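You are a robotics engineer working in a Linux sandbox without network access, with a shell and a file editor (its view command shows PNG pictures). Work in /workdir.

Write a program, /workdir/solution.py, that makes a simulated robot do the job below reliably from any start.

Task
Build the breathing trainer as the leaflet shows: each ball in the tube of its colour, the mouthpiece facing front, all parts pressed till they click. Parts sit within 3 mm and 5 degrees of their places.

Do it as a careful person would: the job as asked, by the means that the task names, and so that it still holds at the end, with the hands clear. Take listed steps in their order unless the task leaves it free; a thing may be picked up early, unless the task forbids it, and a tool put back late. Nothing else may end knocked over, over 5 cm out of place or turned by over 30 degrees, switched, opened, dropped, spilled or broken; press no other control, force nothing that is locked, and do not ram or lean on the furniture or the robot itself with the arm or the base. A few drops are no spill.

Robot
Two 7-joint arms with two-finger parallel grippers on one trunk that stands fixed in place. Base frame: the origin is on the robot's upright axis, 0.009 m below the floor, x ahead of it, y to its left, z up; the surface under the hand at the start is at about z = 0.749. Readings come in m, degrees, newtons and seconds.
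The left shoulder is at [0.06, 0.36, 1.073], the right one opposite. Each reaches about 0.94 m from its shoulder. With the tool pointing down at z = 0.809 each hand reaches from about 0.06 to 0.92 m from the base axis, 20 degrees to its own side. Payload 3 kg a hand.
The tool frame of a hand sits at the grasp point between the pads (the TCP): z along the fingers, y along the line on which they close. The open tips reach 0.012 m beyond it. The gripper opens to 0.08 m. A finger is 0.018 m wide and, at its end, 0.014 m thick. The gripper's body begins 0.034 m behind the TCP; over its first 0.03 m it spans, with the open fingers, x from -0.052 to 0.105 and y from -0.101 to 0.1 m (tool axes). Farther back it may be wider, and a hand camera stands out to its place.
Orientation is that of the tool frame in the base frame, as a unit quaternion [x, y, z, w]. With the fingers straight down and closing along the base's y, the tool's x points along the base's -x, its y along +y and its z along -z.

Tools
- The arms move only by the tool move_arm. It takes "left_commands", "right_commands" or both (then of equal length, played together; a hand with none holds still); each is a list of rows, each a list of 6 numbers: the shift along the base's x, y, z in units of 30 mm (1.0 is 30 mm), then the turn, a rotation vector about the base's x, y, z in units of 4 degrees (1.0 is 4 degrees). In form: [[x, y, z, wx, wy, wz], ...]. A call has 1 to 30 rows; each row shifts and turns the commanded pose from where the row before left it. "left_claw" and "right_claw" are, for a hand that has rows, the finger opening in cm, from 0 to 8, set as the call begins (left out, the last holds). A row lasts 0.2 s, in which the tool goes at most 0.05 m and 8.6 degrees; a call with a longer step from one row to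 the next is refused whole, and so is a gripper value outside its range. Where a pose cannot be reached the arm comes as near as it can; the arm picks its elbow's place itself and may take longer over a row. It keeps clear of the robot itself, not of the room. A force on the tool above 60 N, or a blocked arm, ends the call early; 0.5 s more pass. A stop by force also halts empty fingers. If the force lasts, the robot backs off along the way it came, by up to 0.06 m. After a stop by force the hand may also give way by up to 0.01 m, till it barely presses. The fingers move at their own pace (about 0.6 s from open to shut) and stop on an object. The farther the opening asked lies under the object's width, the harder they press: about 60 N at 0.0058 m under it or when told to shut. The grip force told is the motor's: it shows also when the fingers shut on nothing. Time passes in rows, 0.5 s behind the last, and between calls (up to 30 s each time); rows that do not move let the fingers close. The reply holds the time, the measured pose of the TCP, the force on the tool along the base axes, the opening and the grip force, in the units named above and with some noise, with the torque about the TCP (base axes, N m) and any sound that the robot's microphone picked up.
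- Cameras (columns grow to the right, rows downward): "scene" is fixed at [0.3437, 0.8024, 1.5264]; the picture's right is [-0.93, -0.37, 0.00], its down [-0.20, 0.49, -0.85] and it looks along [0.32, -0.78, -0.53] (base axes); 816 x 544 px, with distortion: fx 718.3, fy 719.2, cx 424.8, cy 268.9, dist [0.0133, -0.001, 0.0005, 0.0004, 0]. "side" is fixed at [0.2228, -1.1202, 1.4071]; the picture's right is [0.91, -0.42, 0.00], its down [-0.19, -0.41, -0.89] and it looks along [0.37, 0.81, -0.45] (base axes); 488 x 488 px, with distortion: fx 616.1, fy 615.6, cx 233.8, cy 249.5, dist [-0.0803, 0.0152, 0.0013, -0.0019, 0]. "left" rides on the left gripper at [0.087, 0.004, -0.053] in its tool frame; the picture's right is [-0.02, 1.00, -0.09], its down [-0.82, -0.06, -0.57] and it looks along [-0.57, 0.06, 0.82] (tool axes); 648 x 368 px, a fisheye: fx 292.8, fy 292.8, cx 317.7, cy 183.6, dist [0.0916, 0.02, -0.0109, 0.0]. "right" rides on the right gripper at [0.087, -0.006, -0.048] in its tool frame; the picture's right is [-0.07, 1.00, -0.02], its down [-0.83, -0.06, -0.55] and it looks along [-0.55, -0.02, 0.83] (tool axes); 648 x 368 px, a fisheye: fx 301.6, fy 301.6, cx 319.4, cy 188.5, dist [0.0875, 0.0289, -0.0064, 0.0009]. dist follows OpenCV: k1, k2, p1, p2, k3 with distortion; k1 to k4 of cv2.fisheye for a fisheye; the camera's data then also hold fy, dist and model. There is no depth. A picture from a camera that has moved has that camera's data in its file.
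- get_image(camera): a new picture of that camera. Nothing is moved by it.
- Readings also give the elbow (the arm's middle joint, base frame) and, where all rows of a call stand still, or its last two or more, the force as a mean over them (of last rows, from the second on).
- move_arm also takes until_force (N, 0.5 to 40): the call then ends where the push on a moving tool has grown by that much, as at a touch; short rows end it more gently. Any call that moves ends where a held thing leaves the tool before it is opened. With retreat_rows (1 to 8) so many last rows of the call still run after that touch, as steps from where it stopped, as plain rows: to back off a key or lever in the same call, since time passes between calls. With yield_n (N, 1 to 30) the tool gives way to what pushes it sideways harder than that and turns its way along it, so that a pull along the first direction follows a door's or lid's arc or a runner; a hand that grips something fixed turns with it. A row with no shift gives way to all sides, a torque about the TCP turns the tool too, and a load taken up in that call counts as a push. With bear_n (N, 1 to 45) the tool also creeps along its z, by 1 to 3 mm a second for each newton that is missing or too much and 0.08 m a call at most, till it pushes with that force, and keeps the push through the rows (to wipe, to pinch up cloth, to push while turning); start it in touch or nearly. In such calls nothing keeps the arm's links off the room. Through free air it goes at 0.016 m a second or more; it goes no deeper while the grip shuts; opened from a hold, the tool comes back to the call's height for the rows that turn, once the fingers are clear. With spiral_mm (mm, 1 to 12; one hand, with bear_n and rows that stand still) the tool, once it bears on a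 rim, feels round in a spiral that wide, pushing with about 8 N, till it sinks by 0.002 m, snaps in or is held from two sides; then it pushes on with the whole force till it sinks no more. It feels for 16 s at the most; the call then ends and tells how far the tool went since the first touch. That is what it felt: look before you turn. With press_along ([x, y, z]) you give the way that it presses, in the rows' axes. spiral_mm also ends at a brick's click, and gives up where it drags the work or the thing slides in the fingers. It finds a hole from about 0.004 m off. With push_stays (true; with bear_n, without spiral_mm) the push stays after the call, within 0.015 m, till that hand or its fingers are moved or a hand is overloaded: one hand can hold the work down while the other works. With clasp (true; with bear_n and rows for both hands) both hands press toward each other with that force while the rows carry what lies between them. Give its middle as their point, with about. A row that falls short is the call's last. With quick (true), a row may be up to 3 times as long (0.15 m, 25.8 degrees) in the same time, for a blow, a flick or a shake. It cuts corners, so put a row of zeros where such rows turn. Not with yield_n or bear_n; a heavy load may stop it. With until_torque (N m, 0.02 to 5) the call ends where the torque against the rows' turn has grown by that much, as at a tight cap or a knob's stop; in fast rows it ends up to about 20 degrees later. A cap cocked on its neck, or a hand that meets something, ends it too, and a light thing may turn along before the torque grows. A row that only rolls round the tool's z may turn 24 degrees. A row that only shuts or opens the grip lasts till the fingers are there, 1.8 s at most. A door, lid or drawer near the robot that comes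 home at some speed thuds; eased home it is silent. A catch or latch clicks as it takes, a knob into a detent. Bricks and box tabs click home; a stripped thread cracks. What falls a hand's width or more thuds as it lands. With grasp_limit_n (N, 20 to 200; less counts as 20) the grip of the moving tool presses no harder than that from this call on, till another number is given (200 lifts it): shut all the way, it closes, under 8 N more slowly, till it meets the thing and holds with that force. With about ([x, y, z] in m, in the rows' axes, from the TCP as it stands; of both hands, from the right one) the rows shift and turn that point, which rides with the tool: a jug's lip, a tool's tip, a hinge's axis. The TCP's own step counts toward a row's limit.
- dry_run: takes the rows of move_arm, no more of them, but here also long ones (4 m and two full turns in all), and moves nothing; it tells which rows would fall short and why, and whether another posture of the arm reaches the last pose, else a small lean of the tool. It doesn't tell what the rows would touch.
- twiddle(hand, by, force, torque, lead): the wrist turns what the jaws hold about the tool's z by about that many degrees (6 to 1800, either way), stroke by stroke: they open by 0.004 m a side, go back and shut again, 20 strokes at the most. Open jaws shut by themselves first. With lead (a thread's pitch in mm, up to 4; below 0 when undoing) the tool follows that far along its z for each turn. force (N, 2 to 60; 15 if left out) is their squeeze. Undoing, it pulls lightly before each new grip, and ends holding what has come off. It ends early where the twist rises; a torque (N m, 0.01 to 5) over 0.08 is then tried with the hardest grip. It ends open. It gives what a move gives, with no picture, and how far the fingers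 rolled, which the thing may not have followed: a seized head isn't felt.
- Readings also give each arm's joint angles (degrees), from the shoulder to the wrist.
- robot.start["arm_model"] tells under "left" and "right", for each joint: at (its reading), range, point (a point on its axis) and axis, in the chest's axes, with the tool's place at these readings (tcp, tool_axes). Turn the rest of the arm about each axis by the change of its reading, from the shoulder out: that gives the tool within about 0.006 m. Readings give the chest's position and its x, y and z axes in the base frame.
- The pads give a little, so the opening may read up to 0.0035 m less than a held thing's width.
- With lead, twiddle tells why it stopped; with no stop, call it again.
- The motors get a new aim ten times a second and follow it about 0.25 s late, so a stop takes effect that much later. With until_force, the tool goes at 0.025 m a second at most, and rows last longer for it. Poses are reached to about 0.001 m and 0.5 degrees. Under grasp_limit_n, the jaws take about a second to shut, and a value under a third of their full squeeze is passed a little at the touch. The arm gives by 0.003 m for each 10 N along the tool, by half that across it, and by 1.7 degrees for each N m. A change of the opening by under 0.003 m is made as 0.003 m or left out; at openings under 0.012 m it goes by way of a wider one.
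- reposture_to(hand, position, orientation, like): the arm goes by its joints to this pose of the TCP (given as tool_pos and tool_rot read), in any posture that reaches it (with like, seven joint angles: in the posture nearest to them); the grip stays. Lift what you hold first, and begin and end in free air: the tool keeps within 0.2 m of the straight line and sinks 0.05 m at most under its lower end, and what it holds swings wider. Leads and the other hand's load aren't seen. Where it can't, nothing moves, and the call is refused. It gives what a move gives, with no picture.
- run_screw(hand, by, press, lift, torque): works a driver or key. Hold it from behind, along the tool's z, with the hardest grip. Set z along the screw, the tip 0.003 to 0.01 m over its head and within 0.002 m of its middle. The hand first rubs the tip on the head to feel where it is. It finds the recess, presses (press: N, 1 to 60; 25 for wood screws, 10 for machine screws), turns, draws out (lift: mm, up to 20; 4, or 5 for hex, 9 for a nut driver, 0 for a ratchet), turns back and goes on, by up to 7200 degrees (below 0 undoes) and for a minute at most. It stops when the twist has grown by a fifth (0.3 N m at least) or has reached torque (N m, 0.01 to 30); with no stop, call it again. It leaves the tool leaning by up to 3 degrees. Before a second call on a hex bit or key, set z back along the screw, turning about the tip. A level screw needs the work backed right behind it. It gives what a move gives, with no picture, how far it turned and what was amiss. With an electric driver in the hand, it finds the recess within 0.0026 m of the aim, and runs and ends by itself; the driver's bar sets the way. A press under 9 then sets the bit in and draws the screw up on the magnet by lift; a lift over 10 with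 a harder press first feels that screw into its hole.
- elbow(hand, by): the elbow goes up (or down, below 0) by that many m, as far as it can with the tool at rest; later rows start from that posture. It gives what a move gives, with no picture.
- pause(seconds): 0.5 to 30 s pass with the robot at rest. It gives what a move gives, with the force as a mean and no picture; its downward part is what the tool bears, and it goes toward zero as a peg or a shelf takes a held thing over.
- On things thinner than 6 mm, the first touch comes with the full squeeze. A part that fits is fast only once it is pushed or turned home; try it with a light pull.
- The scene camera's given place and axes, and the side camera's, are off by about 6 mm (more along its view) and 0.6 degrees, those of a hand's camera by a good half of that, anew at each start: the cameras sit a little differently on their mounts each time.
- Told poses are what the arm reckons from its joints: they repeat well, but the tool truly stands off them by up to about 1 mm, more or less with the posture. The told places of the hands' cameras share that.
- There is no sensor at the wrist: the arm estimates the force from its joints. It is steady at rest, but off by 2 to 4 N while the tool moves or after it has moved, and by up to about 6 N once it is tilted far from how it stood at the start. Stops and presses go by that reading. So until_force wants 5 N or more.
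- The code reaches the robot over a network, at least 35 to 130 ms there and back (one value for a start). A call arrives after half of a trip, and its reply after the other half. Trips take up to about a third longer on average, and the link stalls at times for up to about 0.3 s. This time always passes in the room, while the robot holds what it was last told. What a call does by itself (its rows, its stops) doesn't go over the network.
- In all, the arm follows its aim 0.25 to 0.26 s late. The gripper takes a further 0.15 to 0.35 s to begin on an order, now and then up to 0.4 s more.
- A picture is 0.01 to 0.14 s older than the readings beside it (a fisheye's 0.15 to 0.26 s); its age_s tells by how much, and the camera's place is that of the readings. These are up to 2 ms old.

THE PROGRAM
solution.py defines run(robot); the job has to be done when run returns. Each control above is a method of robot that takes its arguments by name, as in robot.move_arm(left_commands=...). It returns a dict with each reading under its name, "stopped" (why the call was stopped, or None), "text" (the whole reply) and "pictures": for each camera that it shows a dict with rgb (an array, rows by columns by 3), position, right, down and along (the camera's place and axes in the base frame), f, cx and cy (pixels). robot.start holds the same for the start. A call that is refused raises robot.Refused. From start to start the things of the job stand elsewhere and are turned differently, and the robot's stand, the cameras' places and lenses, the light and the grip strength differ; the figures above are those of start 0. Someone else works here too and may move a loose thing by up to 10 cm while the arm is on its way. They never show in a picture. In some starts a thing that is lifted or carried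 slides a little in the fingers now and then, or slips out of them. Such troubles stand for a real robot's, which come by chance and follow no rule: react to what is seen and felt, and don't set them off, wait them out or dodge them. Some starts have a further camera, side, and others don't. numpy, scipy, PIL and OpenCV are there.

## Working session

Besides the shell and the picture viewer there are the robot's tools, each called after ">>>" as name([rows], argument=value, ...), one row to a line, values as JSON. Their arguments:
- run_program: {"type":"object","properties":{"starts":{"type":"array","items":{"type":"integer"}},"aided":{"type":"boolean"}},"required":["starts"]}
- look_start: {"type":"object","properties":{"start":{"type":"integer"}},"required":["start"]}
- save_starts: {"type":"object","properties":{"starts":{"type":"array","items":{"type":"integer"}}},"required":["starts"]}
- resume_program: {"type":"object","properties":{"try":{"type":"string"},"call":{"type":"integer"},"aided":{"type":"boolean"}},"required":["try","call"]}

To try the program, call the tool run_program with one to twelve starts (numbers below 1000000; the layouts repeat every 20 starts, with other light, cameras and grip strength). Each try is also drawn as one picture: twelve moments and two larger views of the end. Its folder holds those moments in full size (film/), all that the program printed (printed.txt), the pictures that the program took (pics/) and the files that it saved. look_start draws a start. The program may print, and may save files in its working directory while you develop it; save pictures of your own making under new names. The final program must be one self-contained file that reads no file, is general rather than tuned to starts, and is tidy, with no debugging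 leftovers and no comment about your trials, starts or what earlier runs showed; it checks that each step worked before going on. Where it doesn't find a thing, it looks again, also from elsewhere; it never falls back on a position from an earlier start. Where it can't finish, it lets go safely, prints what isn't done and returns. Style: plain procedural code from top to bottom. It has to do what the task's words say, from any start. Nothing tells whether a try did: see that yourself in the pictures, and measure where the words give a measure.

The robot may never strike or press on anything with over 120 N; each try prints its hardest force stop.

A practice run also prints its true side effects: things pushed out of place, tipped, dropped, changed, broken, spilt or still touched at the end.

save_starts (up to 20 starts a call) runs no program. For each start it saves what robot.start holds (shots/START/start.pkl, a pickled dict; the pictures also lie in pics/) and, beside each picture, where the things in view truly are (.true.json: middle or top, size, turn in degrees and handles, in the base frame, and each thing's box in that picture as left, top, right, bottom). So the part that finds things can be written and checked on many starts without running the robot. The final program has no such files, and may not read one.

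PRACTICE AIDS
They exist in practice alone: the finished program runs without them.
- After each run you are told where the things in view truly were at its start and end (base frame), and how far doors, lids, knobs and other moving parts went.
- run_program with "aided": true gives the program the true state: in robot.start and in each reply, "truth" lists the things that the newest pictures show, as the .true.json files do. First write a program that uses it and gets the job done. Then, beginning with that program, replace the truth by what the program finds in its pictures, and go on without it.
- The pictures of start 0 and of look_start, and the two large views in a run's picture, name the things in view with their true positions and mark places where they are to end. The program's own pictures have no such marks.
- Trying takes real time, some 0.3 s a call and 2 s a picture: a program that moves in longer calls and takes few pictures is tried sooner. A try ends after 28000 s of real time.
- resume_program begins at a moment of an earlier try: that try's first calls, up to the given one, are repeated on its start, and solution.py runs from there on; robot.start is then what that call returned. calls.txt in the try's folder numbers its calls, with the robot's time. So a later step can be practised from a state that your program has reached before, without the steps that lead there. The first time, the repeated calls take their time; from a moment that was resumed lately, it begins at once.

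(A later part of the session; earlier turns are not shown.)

>>> run_program(starts=[123,144,145,146,147,148,149,150,151,152,153])

```text
start 123: the program ran to its end; ended at 2691 s after 1756 calls; force stops 0; side effects: none; picture: runs/063_start123/film.png
truly, at the start (base frame, m): trainer base middle [0.821, -0.06, 0.799], turned -10.0 degrees; red ball middle [0.729, -0.257, 0.751], turned 142.0 degrees; yellow ball middle [0.804, -0.199, 0.761], turned 41.0 degrees; green ball middle [0.831, -0.231, 0.761], turned -140.0 degrees; red banded tube middle [0.607, 0.243, 0.755], turned -4.0 degrees; yellow banded tube middle [0.8, 0.086, 0.794], turned -108.0 degrees; green banded tube middle [0.624, 0.094, 0.755], turned 62.0 degrees; trainer top middle [0.608, -0.095, 0.75], turned 117.0 degrees; breath filter middle [0.648, -0.224, 0.765], turned 18.0 degrees; mouthpiece middle [0.827, -0.391, 0.767], turned -47.0 degrees; burn gel box middle [0.601, -0.458, 0.756], turned -56.0 degrees; ball holder middle [0.831, -0.231, 0.746], turned -51.0 degrees; cold pack box middle [0.71, -0.552, 0.759], turned -85.0 degrees; foil blanket box middle [0.811, -0.494, 0.754], turned -108.0 degrees; white dust cap middle [0.574, 0.353, 0.748], turned -69.0 degrees; grooved post middle [0.745, 0.464, 0.825], turned -124.0 degrees
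truly, at the end (base frame, m): trainer base middle [0.718, -0.052, 0.799], turned -64.0 degrees; red ball middle [0.711, -0.007, 0.761], turned 178.0 degrees; yellow ball middle [0.731, -0.047, 0.761], turned 17.0 degrees; green ball middle [0.75, -0.086, 0.761], turned -144.0 degrees; red banded tube middle [0.712, -0.006, 0.805], turned 126.0 degrees; yellow banded tube middle [0.731, -0.046, 0.805], turned -82.0 degrees; green banded tube middle [0.75, -0.086, 0.805], turned 106.0 degrees; trainer top middle [0.74, -0.041, 0.86], turned -64.0 degrees; breath filter middle [0.685, -0.068, 0.79], turned 64.0 degrees; mouthpiece middle [0.827, -0.391, 0.767], turned -47.0 degrees; top sign middle [0.61, 0.643, 0.763], turned -86.0 degrees; white eye cup middle [0.624, 0.486, 0.76], turned -88.0 degrees; grooved post middle [0.745, 0.464, 0.825], turned -124.0 degrees; grooved post middle [0.783, 0.52, 0.825], turned -124.0 degrees; burn gel box middle [0.601, -0.458, 0.756], turned -56.0 degrees; cold pack box middle [0.71, -0.552, 0.759], turned -85.0 degrees
truly, parts that move: brown carton left bottom flap turns from 90 (shut) to 0 (open) degrees: 0 at the start, 0 to 0 on the way, 0 at the end; brown carton left wall turns from 90 (shut) to 0 (open) degrees: 2 at the start, 2 to 2 on the way, 2 at the end; brown carton front bottom flap turns from 90 (shut) to 0 (open) degrees: 0 at the start, 0 to 0 on the way, 0 at the end
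Setback: the mouthpiece is not to be seen.
Setback: the mouthpiece is not to be seen.
Setback: the mouthpiece is not to be seen.
Setback: the mouthpiece is not to be seen.
Setback: the mouthpiece is not to be seen.
Setback: the mouthpiece is not to be seen.
Setback: the mouthpiece is not to be seen.
Setback: the mouthpiece is not to be seen.
Setback: the mouthpiece is not to be seen.
Not done: mouthpiece.

start 144: the program ran to its end; ended at 1275 s after 780 calls; force stops 0; side effects: none; picture: runs/063_start144/film.png
truly, at the start (base frame, m): trainer base middle [0.768, -0.063, 0.811], turned -2.0 degrees; red ball middle [0.777, -0.279, 0.77], turned 6.0 degrees; yellow ball middle [0.763, -0.321, 0.77], turned -135.0 degrees; green ball middle [0.749, -0.364, 0.77], turned -42.0 degrees; red banded tube middle [0.622, -0.007, 0.806], turned -77.0 degrees; yellow banded tube middle [0.806, 0.081, 0.765], turned -98.0 degrees; green banded tube middle [0.846, 0.184, 0.806], turned -129.0 degrees; trainer top middle [0.644, 0.127, 0.759], turned 62.0 degrees; breath filter middle [0.572, -0.231, 0.775], turned 164.0 degrees; mouthpiece middle [0.582, -0.289, 0.777], turned -66.0 degrees; brown carton back bottom flap middle [0.525, -0.809, 0.76], turned to 0.0 degrees (shut 90.0, open 0.0); brown carton right bottom flap middle [0.507, -0.839, 0.753], turned to -0.0 degrees (shut 90.0, open 0.0); burn gel box middle [0.561, -0.546, 0.764], turned -43.0 degrees; brown carton front bottom flap middle [0.617, -0.69, 0.751], turned to 0.0 degrees (shut 90.0, open 0.0); white dust cap middle [0.616, 0.324, 0.757], turned -69.0 degrees; brown carton left bottom flap middle [0.641, -0.665, 0.757], turned to 0.0 degrees (shut 90.0, open 0.0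)
truly, at the end (base frame, m): trainer base middle [0.717, -0.088, 0.811], turned -90.0 degrees; red ball middle [0.732, -0.042, 0.771], turned 55.0 degrees; yellow ball middle [0.732, -0.088, 0.771], turned 5.0 degrees; green ball middle [0.732, -0.134, 0.771], turned -2.0 degrees; red banded tube middle [0.732, -0.042, 0.817], turned -77.0 degrees; yellow banded tube middle [0.732, -0.088, 0.817], turned -10.0 degrees; green banded tube middle [0.732, -0.135, 0.817], turned -130.0 degrees; trainer top middle [0.743, -0.088, 0.874], turned -90.0 degrees; breath filter middle [0.678, -0.088, 0.801], turned 13.0 degrees; mouthpiece middle [0.669, -0.089, 0.84], turned -88.0 degrees; burn gel box middle [0.561, -0.546, 0.764], turned -43.0 degrees; top sign middle [0.668, 0.614, 0.77], turned -103.0 degrees; brown carton left bottom flap middle [0.641, -0.665, 0.757], turned to 0.0 degrees (shut 90.0, open 0.0); brown carton front bottom flap middle [0.617, -0.69, 0.751], turned to 0.0 degrees (shut 90.0, open 0.0); cold pack box middle [0.675, -0.497, 0.767], turned -96.0 degrees; blue eye cup middle [0.67, 0.468, 0.768], turned -120.0 degrees
truly, parts that move: brown carton back bottom flap turns from 90 (shut) to 0 (open) degrees: 0 at the start, 0 to 0 on the way, 0 at the end; brown carton right bottom flap turns from 90 (shut) to 0 (open) degrees: -0 at the start, -0 to -0 on the way, -0 at the end; brown carton front bottom flap turns from 90 (shut) to 0 (open) degrees: 0 at the start, 0 to 0 on the way, 0 at the end; brown carton left bottom flap turns from 90 (shut) to 0 (open) degrees: 0 at the start, 0 to 0 on the way, 0 at the end; brown carton left wall turns from 90 (shut) to 0 (open) degrees: 2 at the start, 2 to 2 on the way, 2 at the end
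The breathing trainer is built.

start 145: the program ran to its end; ended at 3419 s after 1980 calls; force stops 0; side effects: none; picture: runs/063_start145/film.png
truly, at the start (base frame, m): trainer base middle [0.765, 0.047, 0.794], turned -86.0 degrees; red ball middle [0.794, -0.173, 0.756], turned -3.0 degrees; yellow ball middle [0.806, -0.215, 0.756], turned -153.0 degrees; green ball middle [0.782, -0.13, 0.756], turned 98.0 degrees; red banded tube middle [0.644, -0.126, 0.751], turned -73.0 degrees; yellow banded tube middle [0.769, 0.193, 0.751], turned 33.0 degrees; green banded tube middle [0.586, 0.051, 0.751], turned 116.0 degrees; trainer top middle [0.579, 0.238, 0.746], turned 30.0 degrees; breath filter middle [0.871, 0.059, 0.761], turned 51.0 degrees; mouthpiece middle [0.657, -0.24, 0.762], turned 5.0 degrees; grooved post middle [0.726, 0.448, 0.826], turned -93.0 degrees; white dust cap middle [0.515, 0.322, 0.745], turned -116.0 degrees; grooved post middle [0.73, 0.519, 0.826], turned -93.0 degrees; blue dust cap middle [0.627, 0.457, 0.745], turned -79.0 degrees; blue eye cup middle [0.523, 0.439, 0.757], turned -43.0 degrees; picture plate middle [0.775, 0.481, 0.777], turned -93.0 degrees
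truly, at the end (base frame, m): trainer base middle [0.66, -0.078, 0.794], turned 166.0 degrees; red ball middle [0.698, -0.101, 0.757], turned 3.0 degrees; yellow ball middle [0.656, -0.091, 0.757], turned -83.0 degrees; green ball middle [0.615, -0.08, 0.757], turned 149.0 degrees; red banded tube middle [0.698, -0.102, 0.799], turned -38.0 degrees; yellow banded tube middle [0.657, -0.091, 0.799], turned -125.0 degrees; green banded tube middle [0.616, -0.081, 0.799], turned -15.0 degrees; trainer top middle [0.655, -0.101, 0.852], turned 166.0 degrees; breath filter middle [0.669, -0.043, 0.784], turned -44.0 degrees; mouthpiece middle [0.671, -0.035, 0.82], turned 168.0 degrees; grooved post middle [0.73, 0.519, 0.826], turned -93.0 degrees; top sign middle [0.494, 0.659, 0.761], turned -33.0 degrees; white eye cup middle [0.575, 0.512, 0.757], turned -91.0 degrees; grooved post middle [0.726, 0.448, 0.826], turned -93.0 degrees; blue eye cup middle [0.523, 0.439, 0.757], turned -43.0 degrees; blue dust cap middle [0.627, 0.457, 0.745], turned -79.0 degrees
truly, parts that move: brown carton front bottom flap turns from 90 (shut) to 0 (open) degrees: 0 at the start, 0 to 0 on the way, 0 at the end; brown carton left bottom flap turns from 90 (shut) to 0 (open) degrees: 0 at the start, 0 to 0 on the way, 0 at the end; brown carton back bottom flap turns from 90 (shut) to 0 (open) degrees: 0 at the start, 0 to 0 on the way, 0 at the end; brown carton left wall turns from 90 (shut) to 0 (open) degrees: 2 at the start, 2 to 2 on the way, 2 at the end; brown carton right bottom flap turns from 90 (shut) to 0 (open) degrees: -0 at the start, -0 to -0 on the way, -0 at the end
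Setback: the red tube can't be brought to its seat as it is held.
Setback: stopped in row 23 (right hand): the held thing left the tool.
Setback: stopped in row 26 (left hand): the held thing left the tool.
Setback: the mouthpiece is not seen to face front.
Setback: the mouthpiece is not seen to face front.
Setback: the mouthpiece is not seen to face front.
Setback: the mouthpiece is not seen to face front.
Setback: the mouthpiece is not seen to face front.
The breathing trainer is built.

start 146: the program ran to its end; ended at 657 s after 434 calls; force stops 0; side effects: none; picture: runs/063_start146/film.png
truly, at the start (base frame, m): trainer base middle [0.806, -0.146, 0.804], turned 12.0 degrees; red ball middle [0.723, -0.327, 0.768], turned 93.0 degrees; yellow ball middle [0.75, -0.305, 0.768], turned -7.0 degrees; green ball middle [0.732, -0.377, 0.765], turned -83.0 degrees; red banded tube middle [0.687, 0.063, 0.76], turned -29.0 degrees; yellow banded tube middle [0.659, -0.094, 0.799], turned -77.0 degrees; green banded tube middle [0.829, -0.026, 0.799], turned -85.0 degrees; trainer top middle [0.588, -0.168, 0.755], turned 18.0 degrees; breath filter middle [0.66, 0.009, 0.77], turned -109.0 degrees; mouthpiece middle [0.592, -0.323, 0.759], turned -89.0 degrees; white dust cap middle [0.57, 0.253, 0.753], turned -97.0 degrees; ball holder middle [0.744, -0.332, 0.751], turned -105.0 degrees; grooved post middle [0.778, 0.263, 0.83], turned -133.0 degrees; blue eye cup middle [0.558, 0.344, 0.764], turned -126.0 degrees; blue dust cap middle [0.632, 0.317, 0.753], turned -135.0 degrees; grooved post middle [0.823, 0.312, 0.83], turned -133.0 degrees
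truly, at the end (base frame, m): trainer base middle [0.685, 0.031, 0.804], turned -90.0 degrees; red ball middle [0.723, -0.327, 0.768], turned 93.0 degrees; yellow ball middle [0.75, -0.305, 0.768], turned -7.0 degrees; green ball middle [0.732, -0.377, 0.765], turned -83.0 degrees; red banded tube middle [0.702, 0.314, 0.76], turned 139.0 degrees; yellow banded tube middle [0.72, 0.333, 0.828], turned 69.0 degrees; green banded tube middle [0.829, -0.026, 0.799], turned -85.0 degrees; trainer top middle [0.588, -0.168, 0.755], turned 18.0 degrees; breath filter middle [0.673, -0.244, 0.77], turned 162.0 degrees; mouthpiece middle [0.592, -0.323, 0.759], turned -89.0 degrees; burn gel box middle [0.544, -0.573, 0.762], turned -69.0 degrees; top sign middle [0.611, 0.514, 0.767], turned -81.0 degrees; eye pad box middle [0.638, 0.699, 0.776], turned -98.0 degrees; cold pack box middle [0.693, -0.551, 0.764], turned 126.0 degrees; eye pad box middle [0.615, 0.78, 0.776], turned -82.0 degrees; brown carton left bottom flap middle [0.64, -0.784, 0.754], turned to 0.0 degrees (shut 90.0, open 0.0)
truly, parts that move: brown carton left bottom flap turns from 90 (shut) to 0 (open) degrees: 0 at the start, 0 to 0 on the way, 0 at the end; brown carton front bottom flap turns from 90 (shut) to 0 (open) degrees: 0 at the start, 0 to 0 on the way, 0 at the end
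Setback: stopped in row 1 (left hand): the force on the tool changed by as much as was asked.
Setback: stopped in row 1 (left hand): the force on the tool changed by as much as was asked.
Setback: stopped in row 1 (left hand): the force on the tool changed by as much as was asked.
Setback: stopped in row 1 (left hand): the force on the tool changed by as much as was asked.
Setback: stopped in row 1 (left hand): the force on the tool changed by as much as was asked.
Setback: stopped in row 1 (left hand): the force on the tool changed by as much as was asked.
Setback: stopped in row 1 (left hand): the force on the tool changed by as much as was asked.
Setback: stopped in row 1 (left hand): the force on the tool changed by as much as was asked.
Setback: stopped in row 1 (left hand): the force on the tool changed by as much as was asked.
Setback: stopped in row 1 (left hand): the force on the tool changed by as much as was asked.
Setback: stopped in row 1 (left hand): the force on the tool changed by as much as was asked.
Setback: stopped in row 1 (left hand): the force on the tool changed by as much as was asked.
Setback: stopped in row 1 (left hand): the force on the tool changed by as much as was asked.
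Setback: stopped in row 1 (left hand): the force on the tool changed by as much as was asked.
Setback: stopped in row 1 (left hand): the force on the tool changed by as much as was asked.
Setback: stopped in row 1 (left hand): the force on the tool changed by as much as was asked.
Setback: stopped in row 1 (left hand): the force on the tool changed by as much as was asked.
Setback: stopped in row 1 (left hand): the force on the tool changed by as much as was asked.
Not done: yellow tube, red tube, green tube, yellow ball, red ball, green ball, top, filter, mouthpiece.

start 147: the program ran to its end; ended at 2063 s after 1197 calls; force stops 0; side effects: none; picture: runs/063_start147/film.png
truly, at the start (base frame, m): trainer base middle [0.77, -0.184, 0.793], turned 87.0 degrees; red ball middle [0.671, -0.387, 0.748], turned -80.0 degrees; yellow ball middle [0.833, -0.42, 0.759], turned -110.0 degrees; green ball middle [0.843, -0.38, 0.759], turned -98.0 degrees; red banded tube middle [0.64, -0.118, 0.752], turned 165.0 degrees; yellow banded tube middle [0.719, 0.031, 0.752], turned 112.0 degrees; green banded tube middle [0.796, 0.006, 0.789], turned -100.0 degrees; trainer top middle [0.866, 0.001, 0.747], turned -94.0 degrees; breath filter middle [0.56, -0.263, 0.761], turned 3.0 degrees; mouthpiece middle [0.594, -0.425, 0.751], turned 153.0 degrees; brown carton back bottom flap middle [0.438, -0.889, 0.749], turned to 0.0 degrees (shut 90.0, open 0.0); brown carton right bottom flap middle [0.414, -0.915, 0.743], turned to -0.0 degrees (shut 90.0, open 0.0); brown carton front bottom flap middle [0.551, -0.79, 0.74], turned to 0.0 degrees (shut 90.0, open 0.0); burn gel box middle [0.556, -0.615, 0.754], turned -147.0 degrees; brown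 carton left bottom flap middle [0.58, -0.77, 0.747], turned to 0.0 degrees (shut 90.0, open 0.0); brown carton back wall middle [0.496, -0.956, 0.749], turned to 178.0 degrees (shut 90.0, open 0.0)
truly, at the end (base frame, m): trainer base middle [0.683, -0.014, 0.793], turned -88.0 degrees; red ball middle [0.696, 0.028, 0.758], turned -98.0 degrees; yellow ball middle [0.697, -0.013, 0.758], turned -8.0 degrees; green ball middle [0.698, -0.054, 0.758], turned -95.0 degrees; red banded tube middle [0.696, 0.028, 0.798], turned 151.0 degrees; yellow banded tube middle [0.697, -0.013, 0.798], turned -143.0 degrees; green banded tube middle [0.698, -0.054, 0.798], turned 10.0 degrees; trainer top middle [0.706, -0.013, 0.85], turned -88.0 degrees; breath filter middle [0.649, -0.015, 0.784], turned 44.0 degrees; mouthpiece middle [0.641, -0.015, 0.819], turned -88.0 degrees; burn gel box middle [0.556, -0.615, 0.754], turned -147.0 degrees; cold pack box middle [0.678, -0.641, 0.755], turned -101.0 degrees; brown carton left bottom flap middle [0.58, -0.77, 0.747], turned to 0.0 degrees (shut 90.0, open 0.0); brown carton front bottom flap middle [0.551, -0.79, 0.74], turned to 0.0 degrees (shut 90.0, open 0.0); foil blanket box middle [0.796, -0.648, 0.763], turned -114.0 degrees; brown carton left wall middle [0.636, -0.834, 0.747], turned to 2.0 degrees (shut 90.0, open 0.0)
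truly, parts that move: brown carton back bottom flap turns from 90 (shut) to 0 (open) degrees: 0 at the start, 0 to 0 on the way, 0 at the end; brown carton right bottom flap turns from 90 (shut) to 0 (open) degrees: -0 at the start, -0 to -0 on the way, -0 at the end; brown carton front bottom flap turns from 90 (shut) to 0 (open) degrees: 0 at the start, 0 to 0 on the way, 0 at the end; brown carton left bottom flap turns from 90 (shut) to 0 (open) degrees: 0 at the start, 0 to 0 on the way, 0 at the end; brown carton back wall turns from 90 (shut) to 0 (open) degrees: 178 at the start, 178 to 178 on the way, 178 at the end; brown carton left wall turns from 90 (shut) to 0 (open) degrees: 2 at the start, 2 to 2 on the way, 2 at the end
Setback: the mouthpiece can't be brought to its seat as it is held.
Setback: the mouthpiece is no longer where it was.
The breathing trainer is built.

start 148: the program ran to its end; ended at 1374 s after 847 calls; force stops 0; side effects: none; picture: runs/063_start148/film.png
truly, at the start (base frame, m): trainer base middle [0.673, -0.286, 0.787], turned 89.0 degrees; red ball middle [0.761, -0.41, 0.752], turned -109.0 degrees; yellow ball middle [0.792, -0.316, 0.754], turned -118.0 degrees; green ball middle [0.775, -0.37, 0.752], turned -109.0 degrees; red banded tube middle [0.666, -0.185, 0.782], turned -101.0 degrees; yellow banded tube middle [0.562, -0.198, 0.746], turned -102.0 degrees; green banded tube middle [0.864, 0.024, 0.782], turned -116.0 degrees; trainer top middle [0.8, -0.142, 0.741], turned 24.0 degrees; breath filter middle [0.558, -0.378, 0.755], turned 165.0 degrees; mouthpiece middle [0.642, -0.569, 0.745], turned -87.0 degrees; white dust cap middle [0.637, 0.113, 0.741], turned -104.0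 degrees; blue dust cap middle [0.744, 0.105, 0.741], turned -83.0 degrees; blue eye cup middle [0.739, 0.207, 0.754], turned -122.0 degrees; grooved post middle [0.874, 0.211, 0.819], turned -141.0 degrees
truly, at the end (base frame, m): trainer base middle [0.684, -0.046, 0.787], turned -106.0 degrees; red ball middle [0.708, -0.011, 0.752], turned -165.0 degrees; yellow ball middle [0.697, -0.05, 0.752], turned 6.0 degrees; green ball middle [0.686, -0.089, 0.752], turned -85.0 degrees; red banded tube middle [0.708, -0.011, 0.792], turned 173.0 degrees; yellow banded tube middle [0.697, -0.05, 0.792], turned -7.0 degrees; green banded tube middle [0.686, -0.088, 0.792], turned -43.0 degrees; trainer top middle [0.706, -0.052, 0.842], turned -106.0 degrees; breath filter middle [0.652, -0.036, 0.778], turned -120.0 degrees; mouthpiece middle [0.644, -0.034, 0.812], turned -106.0 degrees; cold pack box middle [0.635, -0.676, 0.75], turned -159.0 degrees; burn gel box middle [0.515, -0.731, 0.749], turned -64.0 degrees; eye pad box middle [0.787, 0.647, 0.763], turned -93.0 degrees; eye pad box middle [0.793, 0.563, 0.763], turned -109.0 degrees; foil blanket box middle [0.748, -0.715, 0.746], turned -142.0 degrees; top sign middle [0.748, 0.461, 0.755], turned -97.0 degrees
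truly, parts that move: brown carton left bottom flap turns from 90 (shut) to 0 (open) degrees: 0 at the start, 0 to 0 on the way, 0 at the end; brown carton left wall turns from 90 (shut) to 0 (open) degrees: 2 at the start, 2 to 2 on the way, 2 at the end; brown carton front bottom flap turns from 90 (shut) to 0 (open) degrees: 0 at the start, 0 to 0 on the way, 0 at the end
The breathing trainer is built.

start 149: the program ran to its end; ended at 1519 s after 908 calls; force stops 0; side effects: none; picture: runs/063_start149/film.png
truly, at the start (base frame, m): trainer base middle [0.748, -0.188, 0.802], turned -103.0 degrees; red ball middle [0.746, -0.434, 0.77], turned 10.0 degrees; yellow ball middle [0.778, -0.346, 0.767], turned 98.0 degrees; green ball middle [0.767, -0.388, 0.767], turned -105.0 degrees; red banded tube middle [0.616, -0.102, 0.761], turned 13.0 degrees; yellow banded tube middle [0.741, 0.125, 0.761], turned 32.0 degrees; green banded tube middle [0.726, -0.078, 0.797], turned -110.0 degrees; trainer top middle [0.829, -0.017, 0.756], turned -87.0 degrees; breath filter middle [0.642, -0.456, 0.77], turned -177.0 degrees; mouthpiece middle [0.547, -0.498, 0.772], turned 153.0 degrees; white dust cap middle [0.694, 0.187, 0.755], turned -143.0 degrees; blue eye cup middle [0.631, 0.311, 0.767], turned -149.0 degrees; blue dust cap middle [0.693, 0.274, 0.755], turned -117.0 degrees
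truly, at the end (base frame, m): trainer base middle [0.703, -0.014, 0.802], turned -91.0 degrees; red ball middle [0.717, 0.026, 0.767], turned -31.0 degrees; yellow ball middle [0.716, -0.015, 0.767], turned 118.0 degrees; green ball middle [0.716, -0.055, 0.767], turned -97.0 degrees; red banded tube middle [0.717, 0.026, 0.807], turned 129.0 degrees; yellow banded tube middle [0.716, -0.014, 0.807], turned 160.0 degrees; green banded tube middle [0.716, -0.055, 0.807], turned 109.0 degrees; trainer top middle [0.726, -0.015, 0.857], turned -91.0 degrees; breath filter middle [0.669, -0.013, 0.793], turned -79.0 degrees; mouthpiece middle [0.661, -0.013, 0.827], turned -91.0 degrees; burn gel box middle [0.61, -0.676, 0.763], turned -44.0 degrees; cold pack box middle [0.708, -0.585, 0.767], turned -87.0 degrees; eye pad box middle [0.724, 0.666, 0.778], turned -101.0 degrees; eye pad box middle [0.706, 0.748, 0.778], turned -85.0 degrees; top sign middle [0.752, 0.493, 0.772], turned -96.0 degrees; brown carton left bottom flap middle [0.572, -0.827, 0.756], turned to 0.0 degrees (shut 90.0, open 0.0)
truly, parts that move: brown carton left bottom flap turns from 90 (shut) to 0 (open) degrees: 0 at the start, 0 to 0 on the way, 0 at the end; brown carton left wall turns from 90 (shut) to 0 (open) degrees: 2 at the start, 2 to 2 on the way, 2 at the end
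Setback: stopped in row 11 (right hand): the held thing left the tool.
The breathing trainer is built.

start 150: the program ran to its end; ended at 1596 s after 948 calls; force stops 0; side effects: none; picture: runs/063_start150/film.png
truly, at the start (base frame, m): trainer base middle [0.775, -0.081, 0.797], turned 162.0 degrees; red ball middle [0.78, -0.304, 0.759], turned -60.0 degrees; yellow ball middle [0.771, -0.236, 0.762], turned 36.0 degrees; green ball middle [0.787, -0.351, 0.759], turned 175.0 degrees; red banded tube middle [0.679, 0.058, 0.792], turned -77.0 degrees; yellow banded tube middle [0.867, 0.09, 0.755], turned 35.0 degrees; green banded tube middle [0.771, 0.128, 0.792], turned -83.0 degrees; trainer top middle [0.639, -0.091, 0.749], turned -94.0 degrees; breath filter middle [0.598, -0.26, 0.764], turned 100.0 degrees; mouthpiece middle [0.661, -0.323, 0.753], turned -126.0 degrees; white dust cap middle [0.647, 0.259, 0.749], turned -112.0 degrees; blue eye cup middle [0.664, 0.346, 0.762], turned -72.0 degrees; blue dust cap middle [0.748, 0.252, 0.749], turned -77.0 degrees; grooved post middle [0.865, 0.323, 0.834], turned -102.0 degrees; white eye cup middle [0.784, 0.393, 0.762], turned -46.0 degrees; grooved post middle [0.88, 0.396, 0.834], turned -102.0 degrees
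truly, at the end (base frame, m): trainer base middle [0.705, -0.062, 0.797], turned -90.0 degrees; red ball middle [0.72, -0.019, 0.761], turned -2.0 degrees; yellow ball middle [0.718, -0.063, 0.761], turned -14.0 degrees; green ball middle [0.718, -0.104, 0.761], turned 164.0 degrees; red banded tube middle [0.719, -0.019, 0.802], turned -67.0 degrees; yellow banded tube middle [0.719, -0.062, 0.802], turned -20.0 degrees; green banded tube middle [0.718, -0.104, 0.802], turned -115.0 degrees; trainer top middle [0.728, -0.062, 0.856], turned -90.0 degrees; breath filter middle [0.669, -0.062, 0.788], turned 149.0 degrees; mouthpiece middle [0.661, -0.062, 0.823], turned -90.0 degrees; burn gel box middle [0.582, -0.579, 0.755], turned -137.0 degrees; cold pack box middle [0.696, -0.585, 0.76], turned -95.0 degrees; brown carton left bottom flap middle [0.608, -0.702, 0.749], turned to 0.0 degrees (shut 90.0, open 0.0); top sign middle [0.71, 0.53, 0.763], turned -57.0 degrees; brown carton front bottom flap middle [0.582, -0.726, 0.742], turned to 0.0 degrees (shut 90.0, open 0.0); brown carton left wall middle [0.672, -0.758, 0.749], turned to 2.0 degrees (shut 90.0, open 0.0)
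truly, parts that move: brown carton left bottom flap turns from 90 (shut) to 0 (open) degrees: 0 at the start, 0 to 0 on the way, 0 at the end; brown carton front bottom flap turns from 90 (shut) to 0 (open) degrees: 0 at the start, 0 to 0 on the way, 0 at the end; brown carton left wall turns from 90 (shut) to 0 (open) degrees: 2 at the start, 2 to 2 on the way, 2 at the end
The breathing trainer is built.

start 151: the program ran to its end; ended at 2104 s after 1230 calls; force stops 0; side effects: none; picture: runs/063_start151/film.png
truly, at the start (base frame, m): trainer base middle [0.763, -0.127, 0.798], turned -42.0 degrees; red ball middle [0.755, -0.393, 0.76], turned -126.0 degrees; yellow ball middle [0.614, -0.295, 0.751], turned 116.0 degrees; green ball middle [0.757, -0.348, 0.76], turned -116.0 degrees; red banded tube middle [0.852, 0.195, 0.793], turned -90.0 degrees; yellow banded tube middle [0.817, 0.081, 0.755], turned -19.0 degrees; green banded tube middle [0.634, 0.046, 0.755], turned 111.0 degrees; trainer top middle [0.606, -0.147, 0.749], turned 138.0 degrees; breath filter middle [0.586, -0.294, 0.764], turned 147.0 degrees; mouthpiece middle [0.655, -0.25, 0.766], turned -146.0 degrees; white dust cap middle [0.563, 0.276, 0.748], turned -89.0 degrees; blue dust cap middle [0.716, 0.289, 0.748], turned -63.0 degrees; grooved post middle [0.824, 0.317, 0.83], turned -55.0 degrees; grooved post middle [0.783, 0.375, 0.83], turned -55.0 degrees; blue eye cup middle [0.624, 0.409, 0.759], turned -69.0 degrees; ball holder middle [0.757, -0.348, 0.746], turned -92.0 degrees
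truly, at the end (base frame, m): trainer base middle [0.69, 0.03, 0.798], turned -90.0 degrees; red ball middle [0.704, 0.074, 0.761], turned -86.0 degrees; yellow ball middle [0.704, 0.031, 0.761], turned 55.0 degrees; green ball middle [0.705, -0.013, 0.761], turned 93.0 degrees; red banded tube middle [0.704, 0.073, 0.803], turned -149.0 degrees; yellow banded tube middle [0.704, 0.03, 0.803], turned -15.0 degrees; green banded tube middle [0.705, -0.013, 0.803], turned 111.0 degrees; trainer top middle [0.714, 0.031, 0.856], turned -89.0 degrees; breath filter middle [0.654, 0.03, 0.788], turned -180.0 degrees; mouthpiece middle [0.646, 0.03, 0.824], turned -89.0 degrees; top sign middle [0.614, 0.588, 0.763], turned -85.0 degrees; burn gel box middle [0.614, -0.553, 0.757], turned -79.0 degrees; eye pad box middle [0.621, 0.723, 0.771], turned -95.0 degrees; brown carton left bottom flap middle [0.62, -0.754, 0.749], turned to 0.0 degrees (shut 90.0, open 0.0); eye pad box middle [0.594, 0.803, 0.771], turned -79.0 degrees; blue eye cup middle [0.624, 0.409, 0.759], turned -69.0 degrees
truly, parts that move: brown carton left bottom flap turns from 90 (shut) to 0 (open) degrees: 0 at the start, 0 to 0 on the way, 0 at the end; brown carton front bottom flap turns from 90 (shut) to 0 (open) degrees: 0 at the start, 0 to 0 on the way, 0 at the end; brown carton left wall turns from 90 (shut) to 0 (open) degrees: 2 at the start, 2 to 2 on the way, 2 at the end
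Setback: the green tube is no longer where it was.
Setback: the left hand falls short of a pose.
Setback: stopped in row 1 (left hand): the force on the tool changed by as much as was asked.
Setback: stopped in row 1 (left hand): the force on the tool changed by as much as was asked.
Setback: stopped in row 14 (right hand): the held thing left the tool.
Setback: the yellow ball is no longer where it was.
Setback: stopped in row 30 (right hand): the held thing left the tool.
The breathing trainer is built.

start 152: the program ran to its end; ended at 1703 s after 1017 calls; force stops 0; side effects: none; picture: runs/063_start152/film.png
truly, at the start (base frame, m): trainer base middle [0.854, 0.12, 0.795], turned 8.0 degrees; red ball middle [0.784, -0.325, 0.764], turned 22.0 degrees; yellow ball middle [0.818, -0.226, 0.761], turned -102.0 degrees; green ball middle [0.808, -0.271, 0.761], turned -102.0 degrees; red banded tube middle [0.721, 0.149, 0.755], turned 71.0 degrees; yellow banded tube middle [0.821, -0.106, 0.79], turned -65.0 degrees; green banded tube middle [0.695, -0.144, 0.755], turned -155.0 degrees; trainer top middle [0.603, 0.132, 0.75], turned 50.0 degrees; breath filter middle [0.692, -0.238, 0.764], turned 39.0 degrees; mouthpiece middle [0.631, -0.339, 0.765], turned -71.0 degrees; white dust cap middle [0.583, 0.25, 0.749], turned -80.0 degrees; blue eye cup middle [0.571, 0.345, 0.761], turned -78.0 degrees; blue dust cap middle [0.681, 0.273, 0.749], turned -128.0 degrees; white eye cup middle [0.651, 0.383, 0.761], turned -56.0 degrees; grooved post middle [0.759, 0.35, 0.829], turned -111.0 degrees; burn gel box middle [0.589, -0.577, 0.759], turned -69.0 degrees
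truly, at the end (base frame, m): trainer base middle [0.669, 0.0, 0.795], turned -93.0 degrees; red ball middle [0.684, 0.039, 0.761], turned -26.0 degrees; yellow ball middle [0.683, -0.001, 0.761], turned 166.0 degrees; green ball middle [0.681, -0.04, 0.761], turned -106.0 degrees; red banded tube middle [0.684, 0.039, 0.8], turned -82.0 degrees; yellow banded tube middle [0.682, -0.001, 0.8], turned 136.0 degrees; green banded tube middle [0.681, -0.04, 0.8], turned -89.0 degrees; trainer top middle [0.692, -0.001, 0.849], turned -93.0 degrees; breath filter middle [0.636, 0.001, 0.786], turned 147.0 degrees; mouthpiece middle [0.628, 0.002, 0.819], turned -91.0 degrees; top sign middle [0.593, 0.549, 0.766], turned -60.0 degrees; burn gel box middle [0.589, -0.577, 0.759], turned -69.0 degrees; eye pad box middle [0.637, 0.708, 0.772], turned -96.0 degrees; eye pad box middle [0.613, 0.788, 0.772], turned -80.0 degrees; cold pack box middle [0.753, -0.544, 0.759], turned -133.0 degrees; brown carton left bottom flap middle [0.698, -0.738, 0.75], turned to 0.0 degrees (shut 90.0, open 0.0)
truly, parts that move: brown carton left bottom flap turns from 90 (shut) to 0 (open) degrees: 0 at the start, 0 to 0 on the way, 0 at the end; brown carton front bottom flap turns from 90 (shut) to 0 (open) degrees: 0 at the start, 0 to 0 on the way, 0 at the end
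Setback: the green tube is no longer where it was.
Setback: stopped in row 9 (right hand): the held thing left the tool.
The breathing trainer is built.

start 153: the program ran to its end; ended at 1352 s after 868 calls; force stops 0; side effects: none; picture: runs/063_start153/film.png
truly, at the start (base frame, m): trainer base middle [0.726, 0.086, 0.801], turned -72.0 degrees; red ball middle [0.782, -0.09, 0.761], turned 19.0 degrees; yellow ball middle [0.81, -0.177, 0.761], turned -93.0 degrees; green ball middle [0.796, -0.133, 0.761], turned -44.0 degrees; red banded tube middle [0.812, 0.371, 0.757], turned 94.0 degrees; yellow banded tube middle [0.732, 0.326, 0.796], turned -66.0 degrees; green banded tube middle [0.833, 0.197, 0.757], turned 159.0 degrees; trainer top middle [0.639, -0.039, 0.751], turned 117.0 degrees; breath filter middle [0.712, -0.222, 0.766], turned -53.0 degrees; mouthpiece middle [0.883, -0.029, 0.768], turned -88.0 degrees; blue dust cap middle [0.633, 0.434, 0.749], turned -136.0 degrees; white dust cap middle [0.531, 0.503, 0.749], turned -49.0 degrees; burn gel box middle [0.727, -0.339, 0.758], turned -109.0 degrees; ball holder middle [0.796, -0.133, 0.748], turned -72.0 degrees; blue eye cup middle [0.589, 0.564, 0.761], turned -33.0 degrees; cold pack box middle [0.86, -0.33, 0.799], turned -12.0 degrees
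truly, at the end (base frame, m): trainer base middle [0.691, 0.151, 0.801], turned -73.0 degrees; red ball middle [0.692, 0.198, 0.763], turned -115.0 degrees; yellow ball middle [0.705, 0.155, 0.763], turned 124.0 degrees; green ball middle [0.717, 0.112, 0.763], turned 168.0 degrees; red banded tube middle [0.692, 0.197, 0.806], turned 86.0 degrees; yellow banded tube middle [0.705, 0.155, 0.806], turned 72.0 degrees; green banded tube middle [0.717, 0.113, 0.806], turned 86.0 degrees; trainer top middle [0.714, 0.158, 0.861], turned -73.0 degrees; breath filter middle [0.656, 0.14, 0.791], turned -16.0 degrees; mouthpiece middle [0.647, 0.138, 0.828], turned -75.0 degrees; grooved post middle [0.73, 0.575, 0.833], turned -137.0 degrees; blue eye cup middle [0.589, 0.564, 0.761], turned -33.0 degrees; white eye cup middle [0.605, 0.665, 0.761], turned -115.0 degrees; grooved post middle [0.783, 0.624, 0.833], turned -137.0 degrees; white dust cap middle [0.531, 0.503, 0.749], turned -49.0 degrees; top sign middle [0.533, 0.761, 0.764], turned -77.0 degrees
truly, parts that move: brown carton right bottom flap turns from 90 (shut) to 0 (open) degrees: -0 at the start, -0 to -0 on the way, -0 at the end; brown carton back bottom flap turns from 90 (shut) to 0 (open) degrees: 0 at the start, 0 to 0 on the way, 0 at the end; brown carton back wall turns from 90 (shut) to 0 (open) degrees: 178 at the start, 178 to 178 on the way, 178 at the end; brown carton front bottom flap turns from 90 (shut) to 0 (open) degrees: 0 at the start, 0 to 0 on the way, 0 at the end; brown carton left bottom flap turns from 90 (shut) to 0 (open) degrees: 0 at the start, 0 to 0 on the way, 0 at the end
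The breathing trainer is built.
```

```bash
cd /workdir
sed -n '/^def call/,$p' src/p4_arms.py; sed -n '/^def obstacles/,$p' src/p5_room.py
```

```text
def call(job, control, **arguments):
    """Uses a control, and keeps track of the readings, of clicks and of what the hands hold."""
    reply = getattr(job["robot"], control)(**arguments)
    job["reading"] = dict(job["reading"], **reply)
    job["clicked"] |= any(sound in str(reply.get("heard")) for sound in ("snap", "click"))
    for hand, hold in job["held"].items():
        job["poses"][hold["name"]] = tool_pose(job, hand) @ hold["pose"]
    return reply


def tool_pose(job, hand):
    reading = job["reading"]
    return frame(Rotation.from_quat(reading[hand + "_tool_rot"]).as_matrix(), reading[hand + "_tool_pos"])


def joint_angles(job, hand):
    return np.array(job["reading"][hand + "_joint angles"])


def opening(job, hand):
    return job["reading"][hand + "_grip_width"]


def force_on(job, hand):
    """The force on a tool, less what was read just before it last felt its way down."""
    return job["reading"][hand + "_ft_force"] - job["idle"]


def rows_along(start, path, pace):
    rows = []
    for goal in path:
        way, twist = (goal - start)[:3, 3], twist_between(start, goal)
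        count = int(max(np.linalg.norm(way) / pace, np.linalg.norm(twist) / 8.0)) + 1
        rows += [(np.append(way / 0.03, twist / 4.0) / count).tolist()] * count
        start = goal
    return rows


def move(job, hand, path, pace=0.03, **options):
    """Moves the tool through poses. Tells whether it got through without a stop."""
    rows = rows_along(tool_pose(job, hand), path, pace)
    for first in range(0, len(rows), 30):
        if call(job, "move_arm", **{hand + "_commands": rows[first:first + 30]}, **options)["stopped"]:
            return False
    return True


def move_through(job, hand, path, **options):
    """Moves the tool through poses; a stop is a setback."""
    if not move(job, hand, path, **options):
        raise Setback(job["reading"]["stopped"].split(";")[0])


def in_reach(job, hand, path):
    """Asks the arm whether it can follow a path from its present posture."""
    path = [path[k] for k in np.unique(np.linspace(0, len(path) - 1, 30).round().astype(int))]
    rows = [np.append((b - a)[:3, 3] / 0.03, twist_between(a, b) / 4.0).tolist()
            for a, b in zip([tool_pose(job, hand)] + path, path)]
    return "fall short" not in call(job, "dry_run", **{hand + "_commands": rows})["text"]


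def set_fingers(job, hand, width, **options):
    centimetres = float(np.clip(100 * width, 0.0, 8.0))
    call(job, "move_arm", **{hand + "_commands": [[0.0] * 6], hand + "_claw": centimetres}, **options)


def take_picture(job, camera):
    call(job, "pause", seconds=0.8)  # a picture is older than the readings beside it
    return make_view(job, camera, call(job, "get_image", camera=camera)["pictures"][camera])
def obstacles(job, *but):
    """Points on the clutter and on the parts that are not in a hand."""
    but += tuple(hold["name"] for hold in job["held"].values())
    return np.vstack([job["clutter"]] + [apply(pose, job["models"][name]["skin"])
                                         for name, pose in job["poses"].items() if name not in but])


def lowest_point(boxes, tools):
    low, high = boxes
    upward = tools[:, 2, :3]
    return tools[:, 2, 3] + (upward @ (low + high).T - np.abs(upward) @ (high - low).T).min(1) / 2


def clearance(boxes, tools, points, enough=0.03):
    """For each tool pose, the least gap between points and boxes that ride on the tool."""
    low, high = boxes
    middle, half = (low.min(0) + high.max(0)) / 2, (high.max(0) - low.min(0)) / 2 + enough
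    gaps = np.full(len(tools), enough)
    for k, tool in enumerate(tools):
        local = unapply(tool, points)
        for axis in (2, 0, 1):
            local = local[np.abs(local[:, axis] - middle[axis]) < half[axis]]
        beyond = np.maximum(low.T[..., None] - local.T[:, None], local.T[:, None] - high.T[..., None])
        gaps[k] = (np.linalg.norm(np.maximum(beyond, 0), axis=0) + np.minimum(beyond.max(0), 0)).min(initial=enough)
    return gaps


def forearm_line(job, hand, joints):
    """For each posture, the middles of balls that cover wrist and forearm; the two join in a bulge at one side."""
    tools, axes, places = forward(job["arms"][hand], joints)
    forearm = np.linspace(places[:, 4], places[:, 3], 6)[:4]
    return np.array([tools[:, :3, 3] - 0.21 * tools[:, :3, 2], *forearm, *(forearm[:2] - 0.04 * SIDE[hand] * axes[:, 5])])


def arm_clearance(job, hand, joints, points):
    """For each posture, the least gap that wrist and forearm leave to points and to the bench."""
    line = forearm_line(job, hand, joints)
    gaps = cKDTree(points).query(line, eps=0.05, distance_upper_bound=0.13)[0]
    return np.minimum(gaps, line[..., 2] - job["bench"]).min(0) - 0.085


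# ---------------------------------------------------------------- moving about

def hand_points(job, hand, width):
    low, high = hand_boxes(job, hand, width)
    lattices = [np.meshgrid(*(np.linspace(a, b, int((b - a) / (0.005 if k < FINGER_BOXES else 0.014)) + 2)
                              for a, b in zip(low[k], high[k]))) for k in range(len(low))]
    return np.vstack([np.stack(lattice, -1).reshape(-1, 3) for lattice in lattices])


def arm_points(job, hand):
    """Points on a hand, its wrist and its forearm as they stand."""
    balls = forearm_line(job, hand, joint_angles(job, hand)[None]) + thinned(sphere(0.075, 0), 0.03)
    return np.vstack([apply(tool_pose(job, hand), hand_points(job, hand, opening(job, hand))), balls.reshape(-1, 3)])


def height_map(job, floor, radius):
    """For each cell, the top of what stands within a radius of it, or a floor."""
    points, heights = obstacles(job), np.full(GRID.shape[:2], floor)
    np.maximum.at(heights, cell_of(points), points[:, 2])
    return cv2.dilate(heights, cv2.getStructuringElement(cv2.MORPH_ELLIPSE, [2 * round(radius / CELL) + 1] * 2))


def free_heights(job, hand, tools, floor):
    """For tool poses, the height from which hand, load and forearm pass over what is under them, and over a floor."""
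    body = [thinned(hand_points(job, hand, opening(job, hand)), 0.01), thinned(sphere(0.075, -0.21), 0.02)]
    if hand in job["held"]:
        hold = job["held"][hand]
        body.append(thinned(apply(hold["pose"], job["models"][hold["name"]]["skin"]), 0.007))
    body, heights = np.vstack(body), height_map(job, floor, 0.02)
    placed = (apply(tool, body) for tool in tools)
    for_hand = 0.02 + np.array([np.max(heights[cell_of(points)] - points[:, 2]) for points in placed])
    joints, strain = inverse(job, hand, tools)
    line = forearm_line(job, hand, joints)
    for_arm = np.max(height_map(job, job["bench"], 0.07)[cell_of(line)] - line[..., 2], 0)
    for_arm += 0.08 + 0.05 * ramp(lean_of(tools), 10, 45)  # a leaning wrist sinks when the elbow drifts
    return tools[:, 2, 3] + np.maximum(for_hand, np.where(np.isfinite(strain), for_arm, -np.inf))


def cheapest_cells(costs, first, last):
    """The cheapest chain of neighbouring cells between two cells of a grid."""
    total = np.full(costs.shape, np.inf)
    total[last] = 0.0
    steps = np.hypot(*np.mgrid[-1:2, -1:2])
    for _ in range(2 * sum(costs.shape)):
        total = np.minimum(total, costs + ndimage.grey_erosion(total, structure=-steps, mode="constant", cval=np.inf))
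    chain, padded = [first], np.pad(total, 1, constant_values=np.inf)
    while chain[-1] != last:
        row, column = chain[-1]
        down, right = divmod((padded[row:row + 3, column:column + 3] + steps + 9e9 * (steps == 0)).argmin(), 3)
        chain.append((row + down - 1, column + right - 1))
    return tuple(np.array(chain).T)


def overhead(job, hand, tool, height):
    """A reachable pose at a height over a tool pose, drawn in as far as needed, and its joint angles."""
    inward = -unit(shoulder_to_wrist(job["arms"][hand], tool) * [1, 1, 0])
    tools = np.array([shifted(tool, UP * max(0.0, height - tool[2, 3]) + inward * pull)
                      for pull in (0.0, 0.01, 0.025, -0.025, 0.05, -0.05, 0.1)])
    joints, strain = inverse(job, hand, tools)
    k = np.isfinite(strain).argmax()
    return tools[k], joints[k]


def way_to(job, hand, goal):
    """Poses that lead to above a goal, clear of the other arm. A load goes low, and round things rather than over."""
    start, loaded = tool_pose(job, hand), hand in job["held"]
    ends = inverse(job, hand, [start, goal])[0]
    line = np.linspace(*ends, int(np.abs((ends[1] - ends[0]) / [1.7, 2.5, 2.5, 2.5, 6, 6, 7]).max()) + 2)
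    line = forward(job["arms"][hand], line)[0]
    line[0], line[-1] = start, goal
    aside = np.cross(UP, goal[:3, 3] - start[:3, 3])
    floor = job["bench"] + 0.12 * (not loaded and np.linalg.norm(aside) > 0.1)
    other = thinned(arm_points(job, OTHER[hand]), 0.02)
    for spread in (0, 9):
        offsets = 0.02 * np.arange(-spread, spread + 1)
        tools = np.vstack([shifted(line, offset * unit(aside)) for offset in offsets])
        needed = free_heights(job, hand, tools, floor)
        near_ends = [end[2, 3] - (3 if loaded else 1) * np.linalg.norm((tools - end)[:, :2, 3], axis=1)
                     for end in (start, goal)]
        tools[:, 2, 3] = np.max([needed] + near_ends, 0, initial=0 if loaded else min(start[2, 3], goal[2, 3]))
        joints, strain = inverse(job, hand, tools)
        gaps = np.minimum(clearance(hand_boxes(job, hand, opening(job, hand)), tools, other),
                          arm_clearance(job, hand, joints, other))
        costs = np.minimum(strain, 50) + 50 * ramp(gaps, 0.02, -0.01) + 40 * (needed - needed.min())
        if loaded:
            costs += 8 * edge_risk(job, tools[:, :3, 3]) + 10 * ramp(within_bench(job, tools[:, :3, 3]), 0.04, -0.02)
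        chain = cheapest_cells(costs.reshape(len(offsets), -1), (spread, 0), (spread, len(line) - 1))
        way = tools.reshape(len(offsets), -1, 4, 4)[chain]
        if costs.max() < (1.5 if loaded else 12):
            break
    way[:, 2, 3] = ndimage.grey_closing(ndimage.maximum_filter1d(way[:, 2, 3], 3), 5)
    return list(way)


def steer(job, hand, goal, **options):
    """Goes straight to a pose and takes out what is left of the error."""
    for _ in range(3):
        move_through(job, hand, [goal], **options)
        tool = tool_pose(job, hand)
        if np.linalg.norm(tool[:3, 3] - goal[:3, 3]) < 0.0015 and np.abs(tool - goal).max() < 0.015:
            return
    raise Setback("the %s hand falls short of a pose" % hand)


def reposture(job, hand, tool, joints):
    call(job, "reposture_to", hand=hand, position=tool[:3, 3].tolist(), like=joints.tolist(),
         orientation=Rotation.from_matrix(tool[:3, :3]).as_quat().tolist())


def follow(job, hand, way, goal):
    """Goes along a way, and from its end gently down to a goal."""
    way = way + [shifted(goal, min(0.02, way[-1][2, 3] - goal[2, 3]) * UP)]
    move_through(job, hand, way, pace=0.022 if hand in job["held"] else 0.04)
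    steer(job, hand, goal, until_force=12)


def travel(job, hand, goal):
    """Takes a hand to a pose, past whatever stands between."""
    way = way_to(job, hand, goal)
    if not in_reach(job, hand, way + [goal]):
        move(job, hand, [overhead(job, hand, way[0], job["bench"] + 0.34)[0]])
        reposture(job, hand, *overhead(job, hand, goal, job["bench"] + 0.34))
        way = way[-1:]
    follow(job, hand, way, goal)


def park(job, hand):
    """Takes a hand out of the way, and its arm back to the usual posture."""
    place = frame(tool_rotation(25 * SIDE[hand]), (0.56, 0.6 * SIDE[hand], job["bench"] + 0.33))
    if np.abs(tool_pose(job, hand) - place).max() > 0.02:
        travel(job, hand, place)
        joints = inverse(job, hand, place)[0][0]
        if np.abs(joint_angles(job, hand) - joints).max() > 35:
            reposture(job, hand, place, joints)
            steer(job, hand, place)
```

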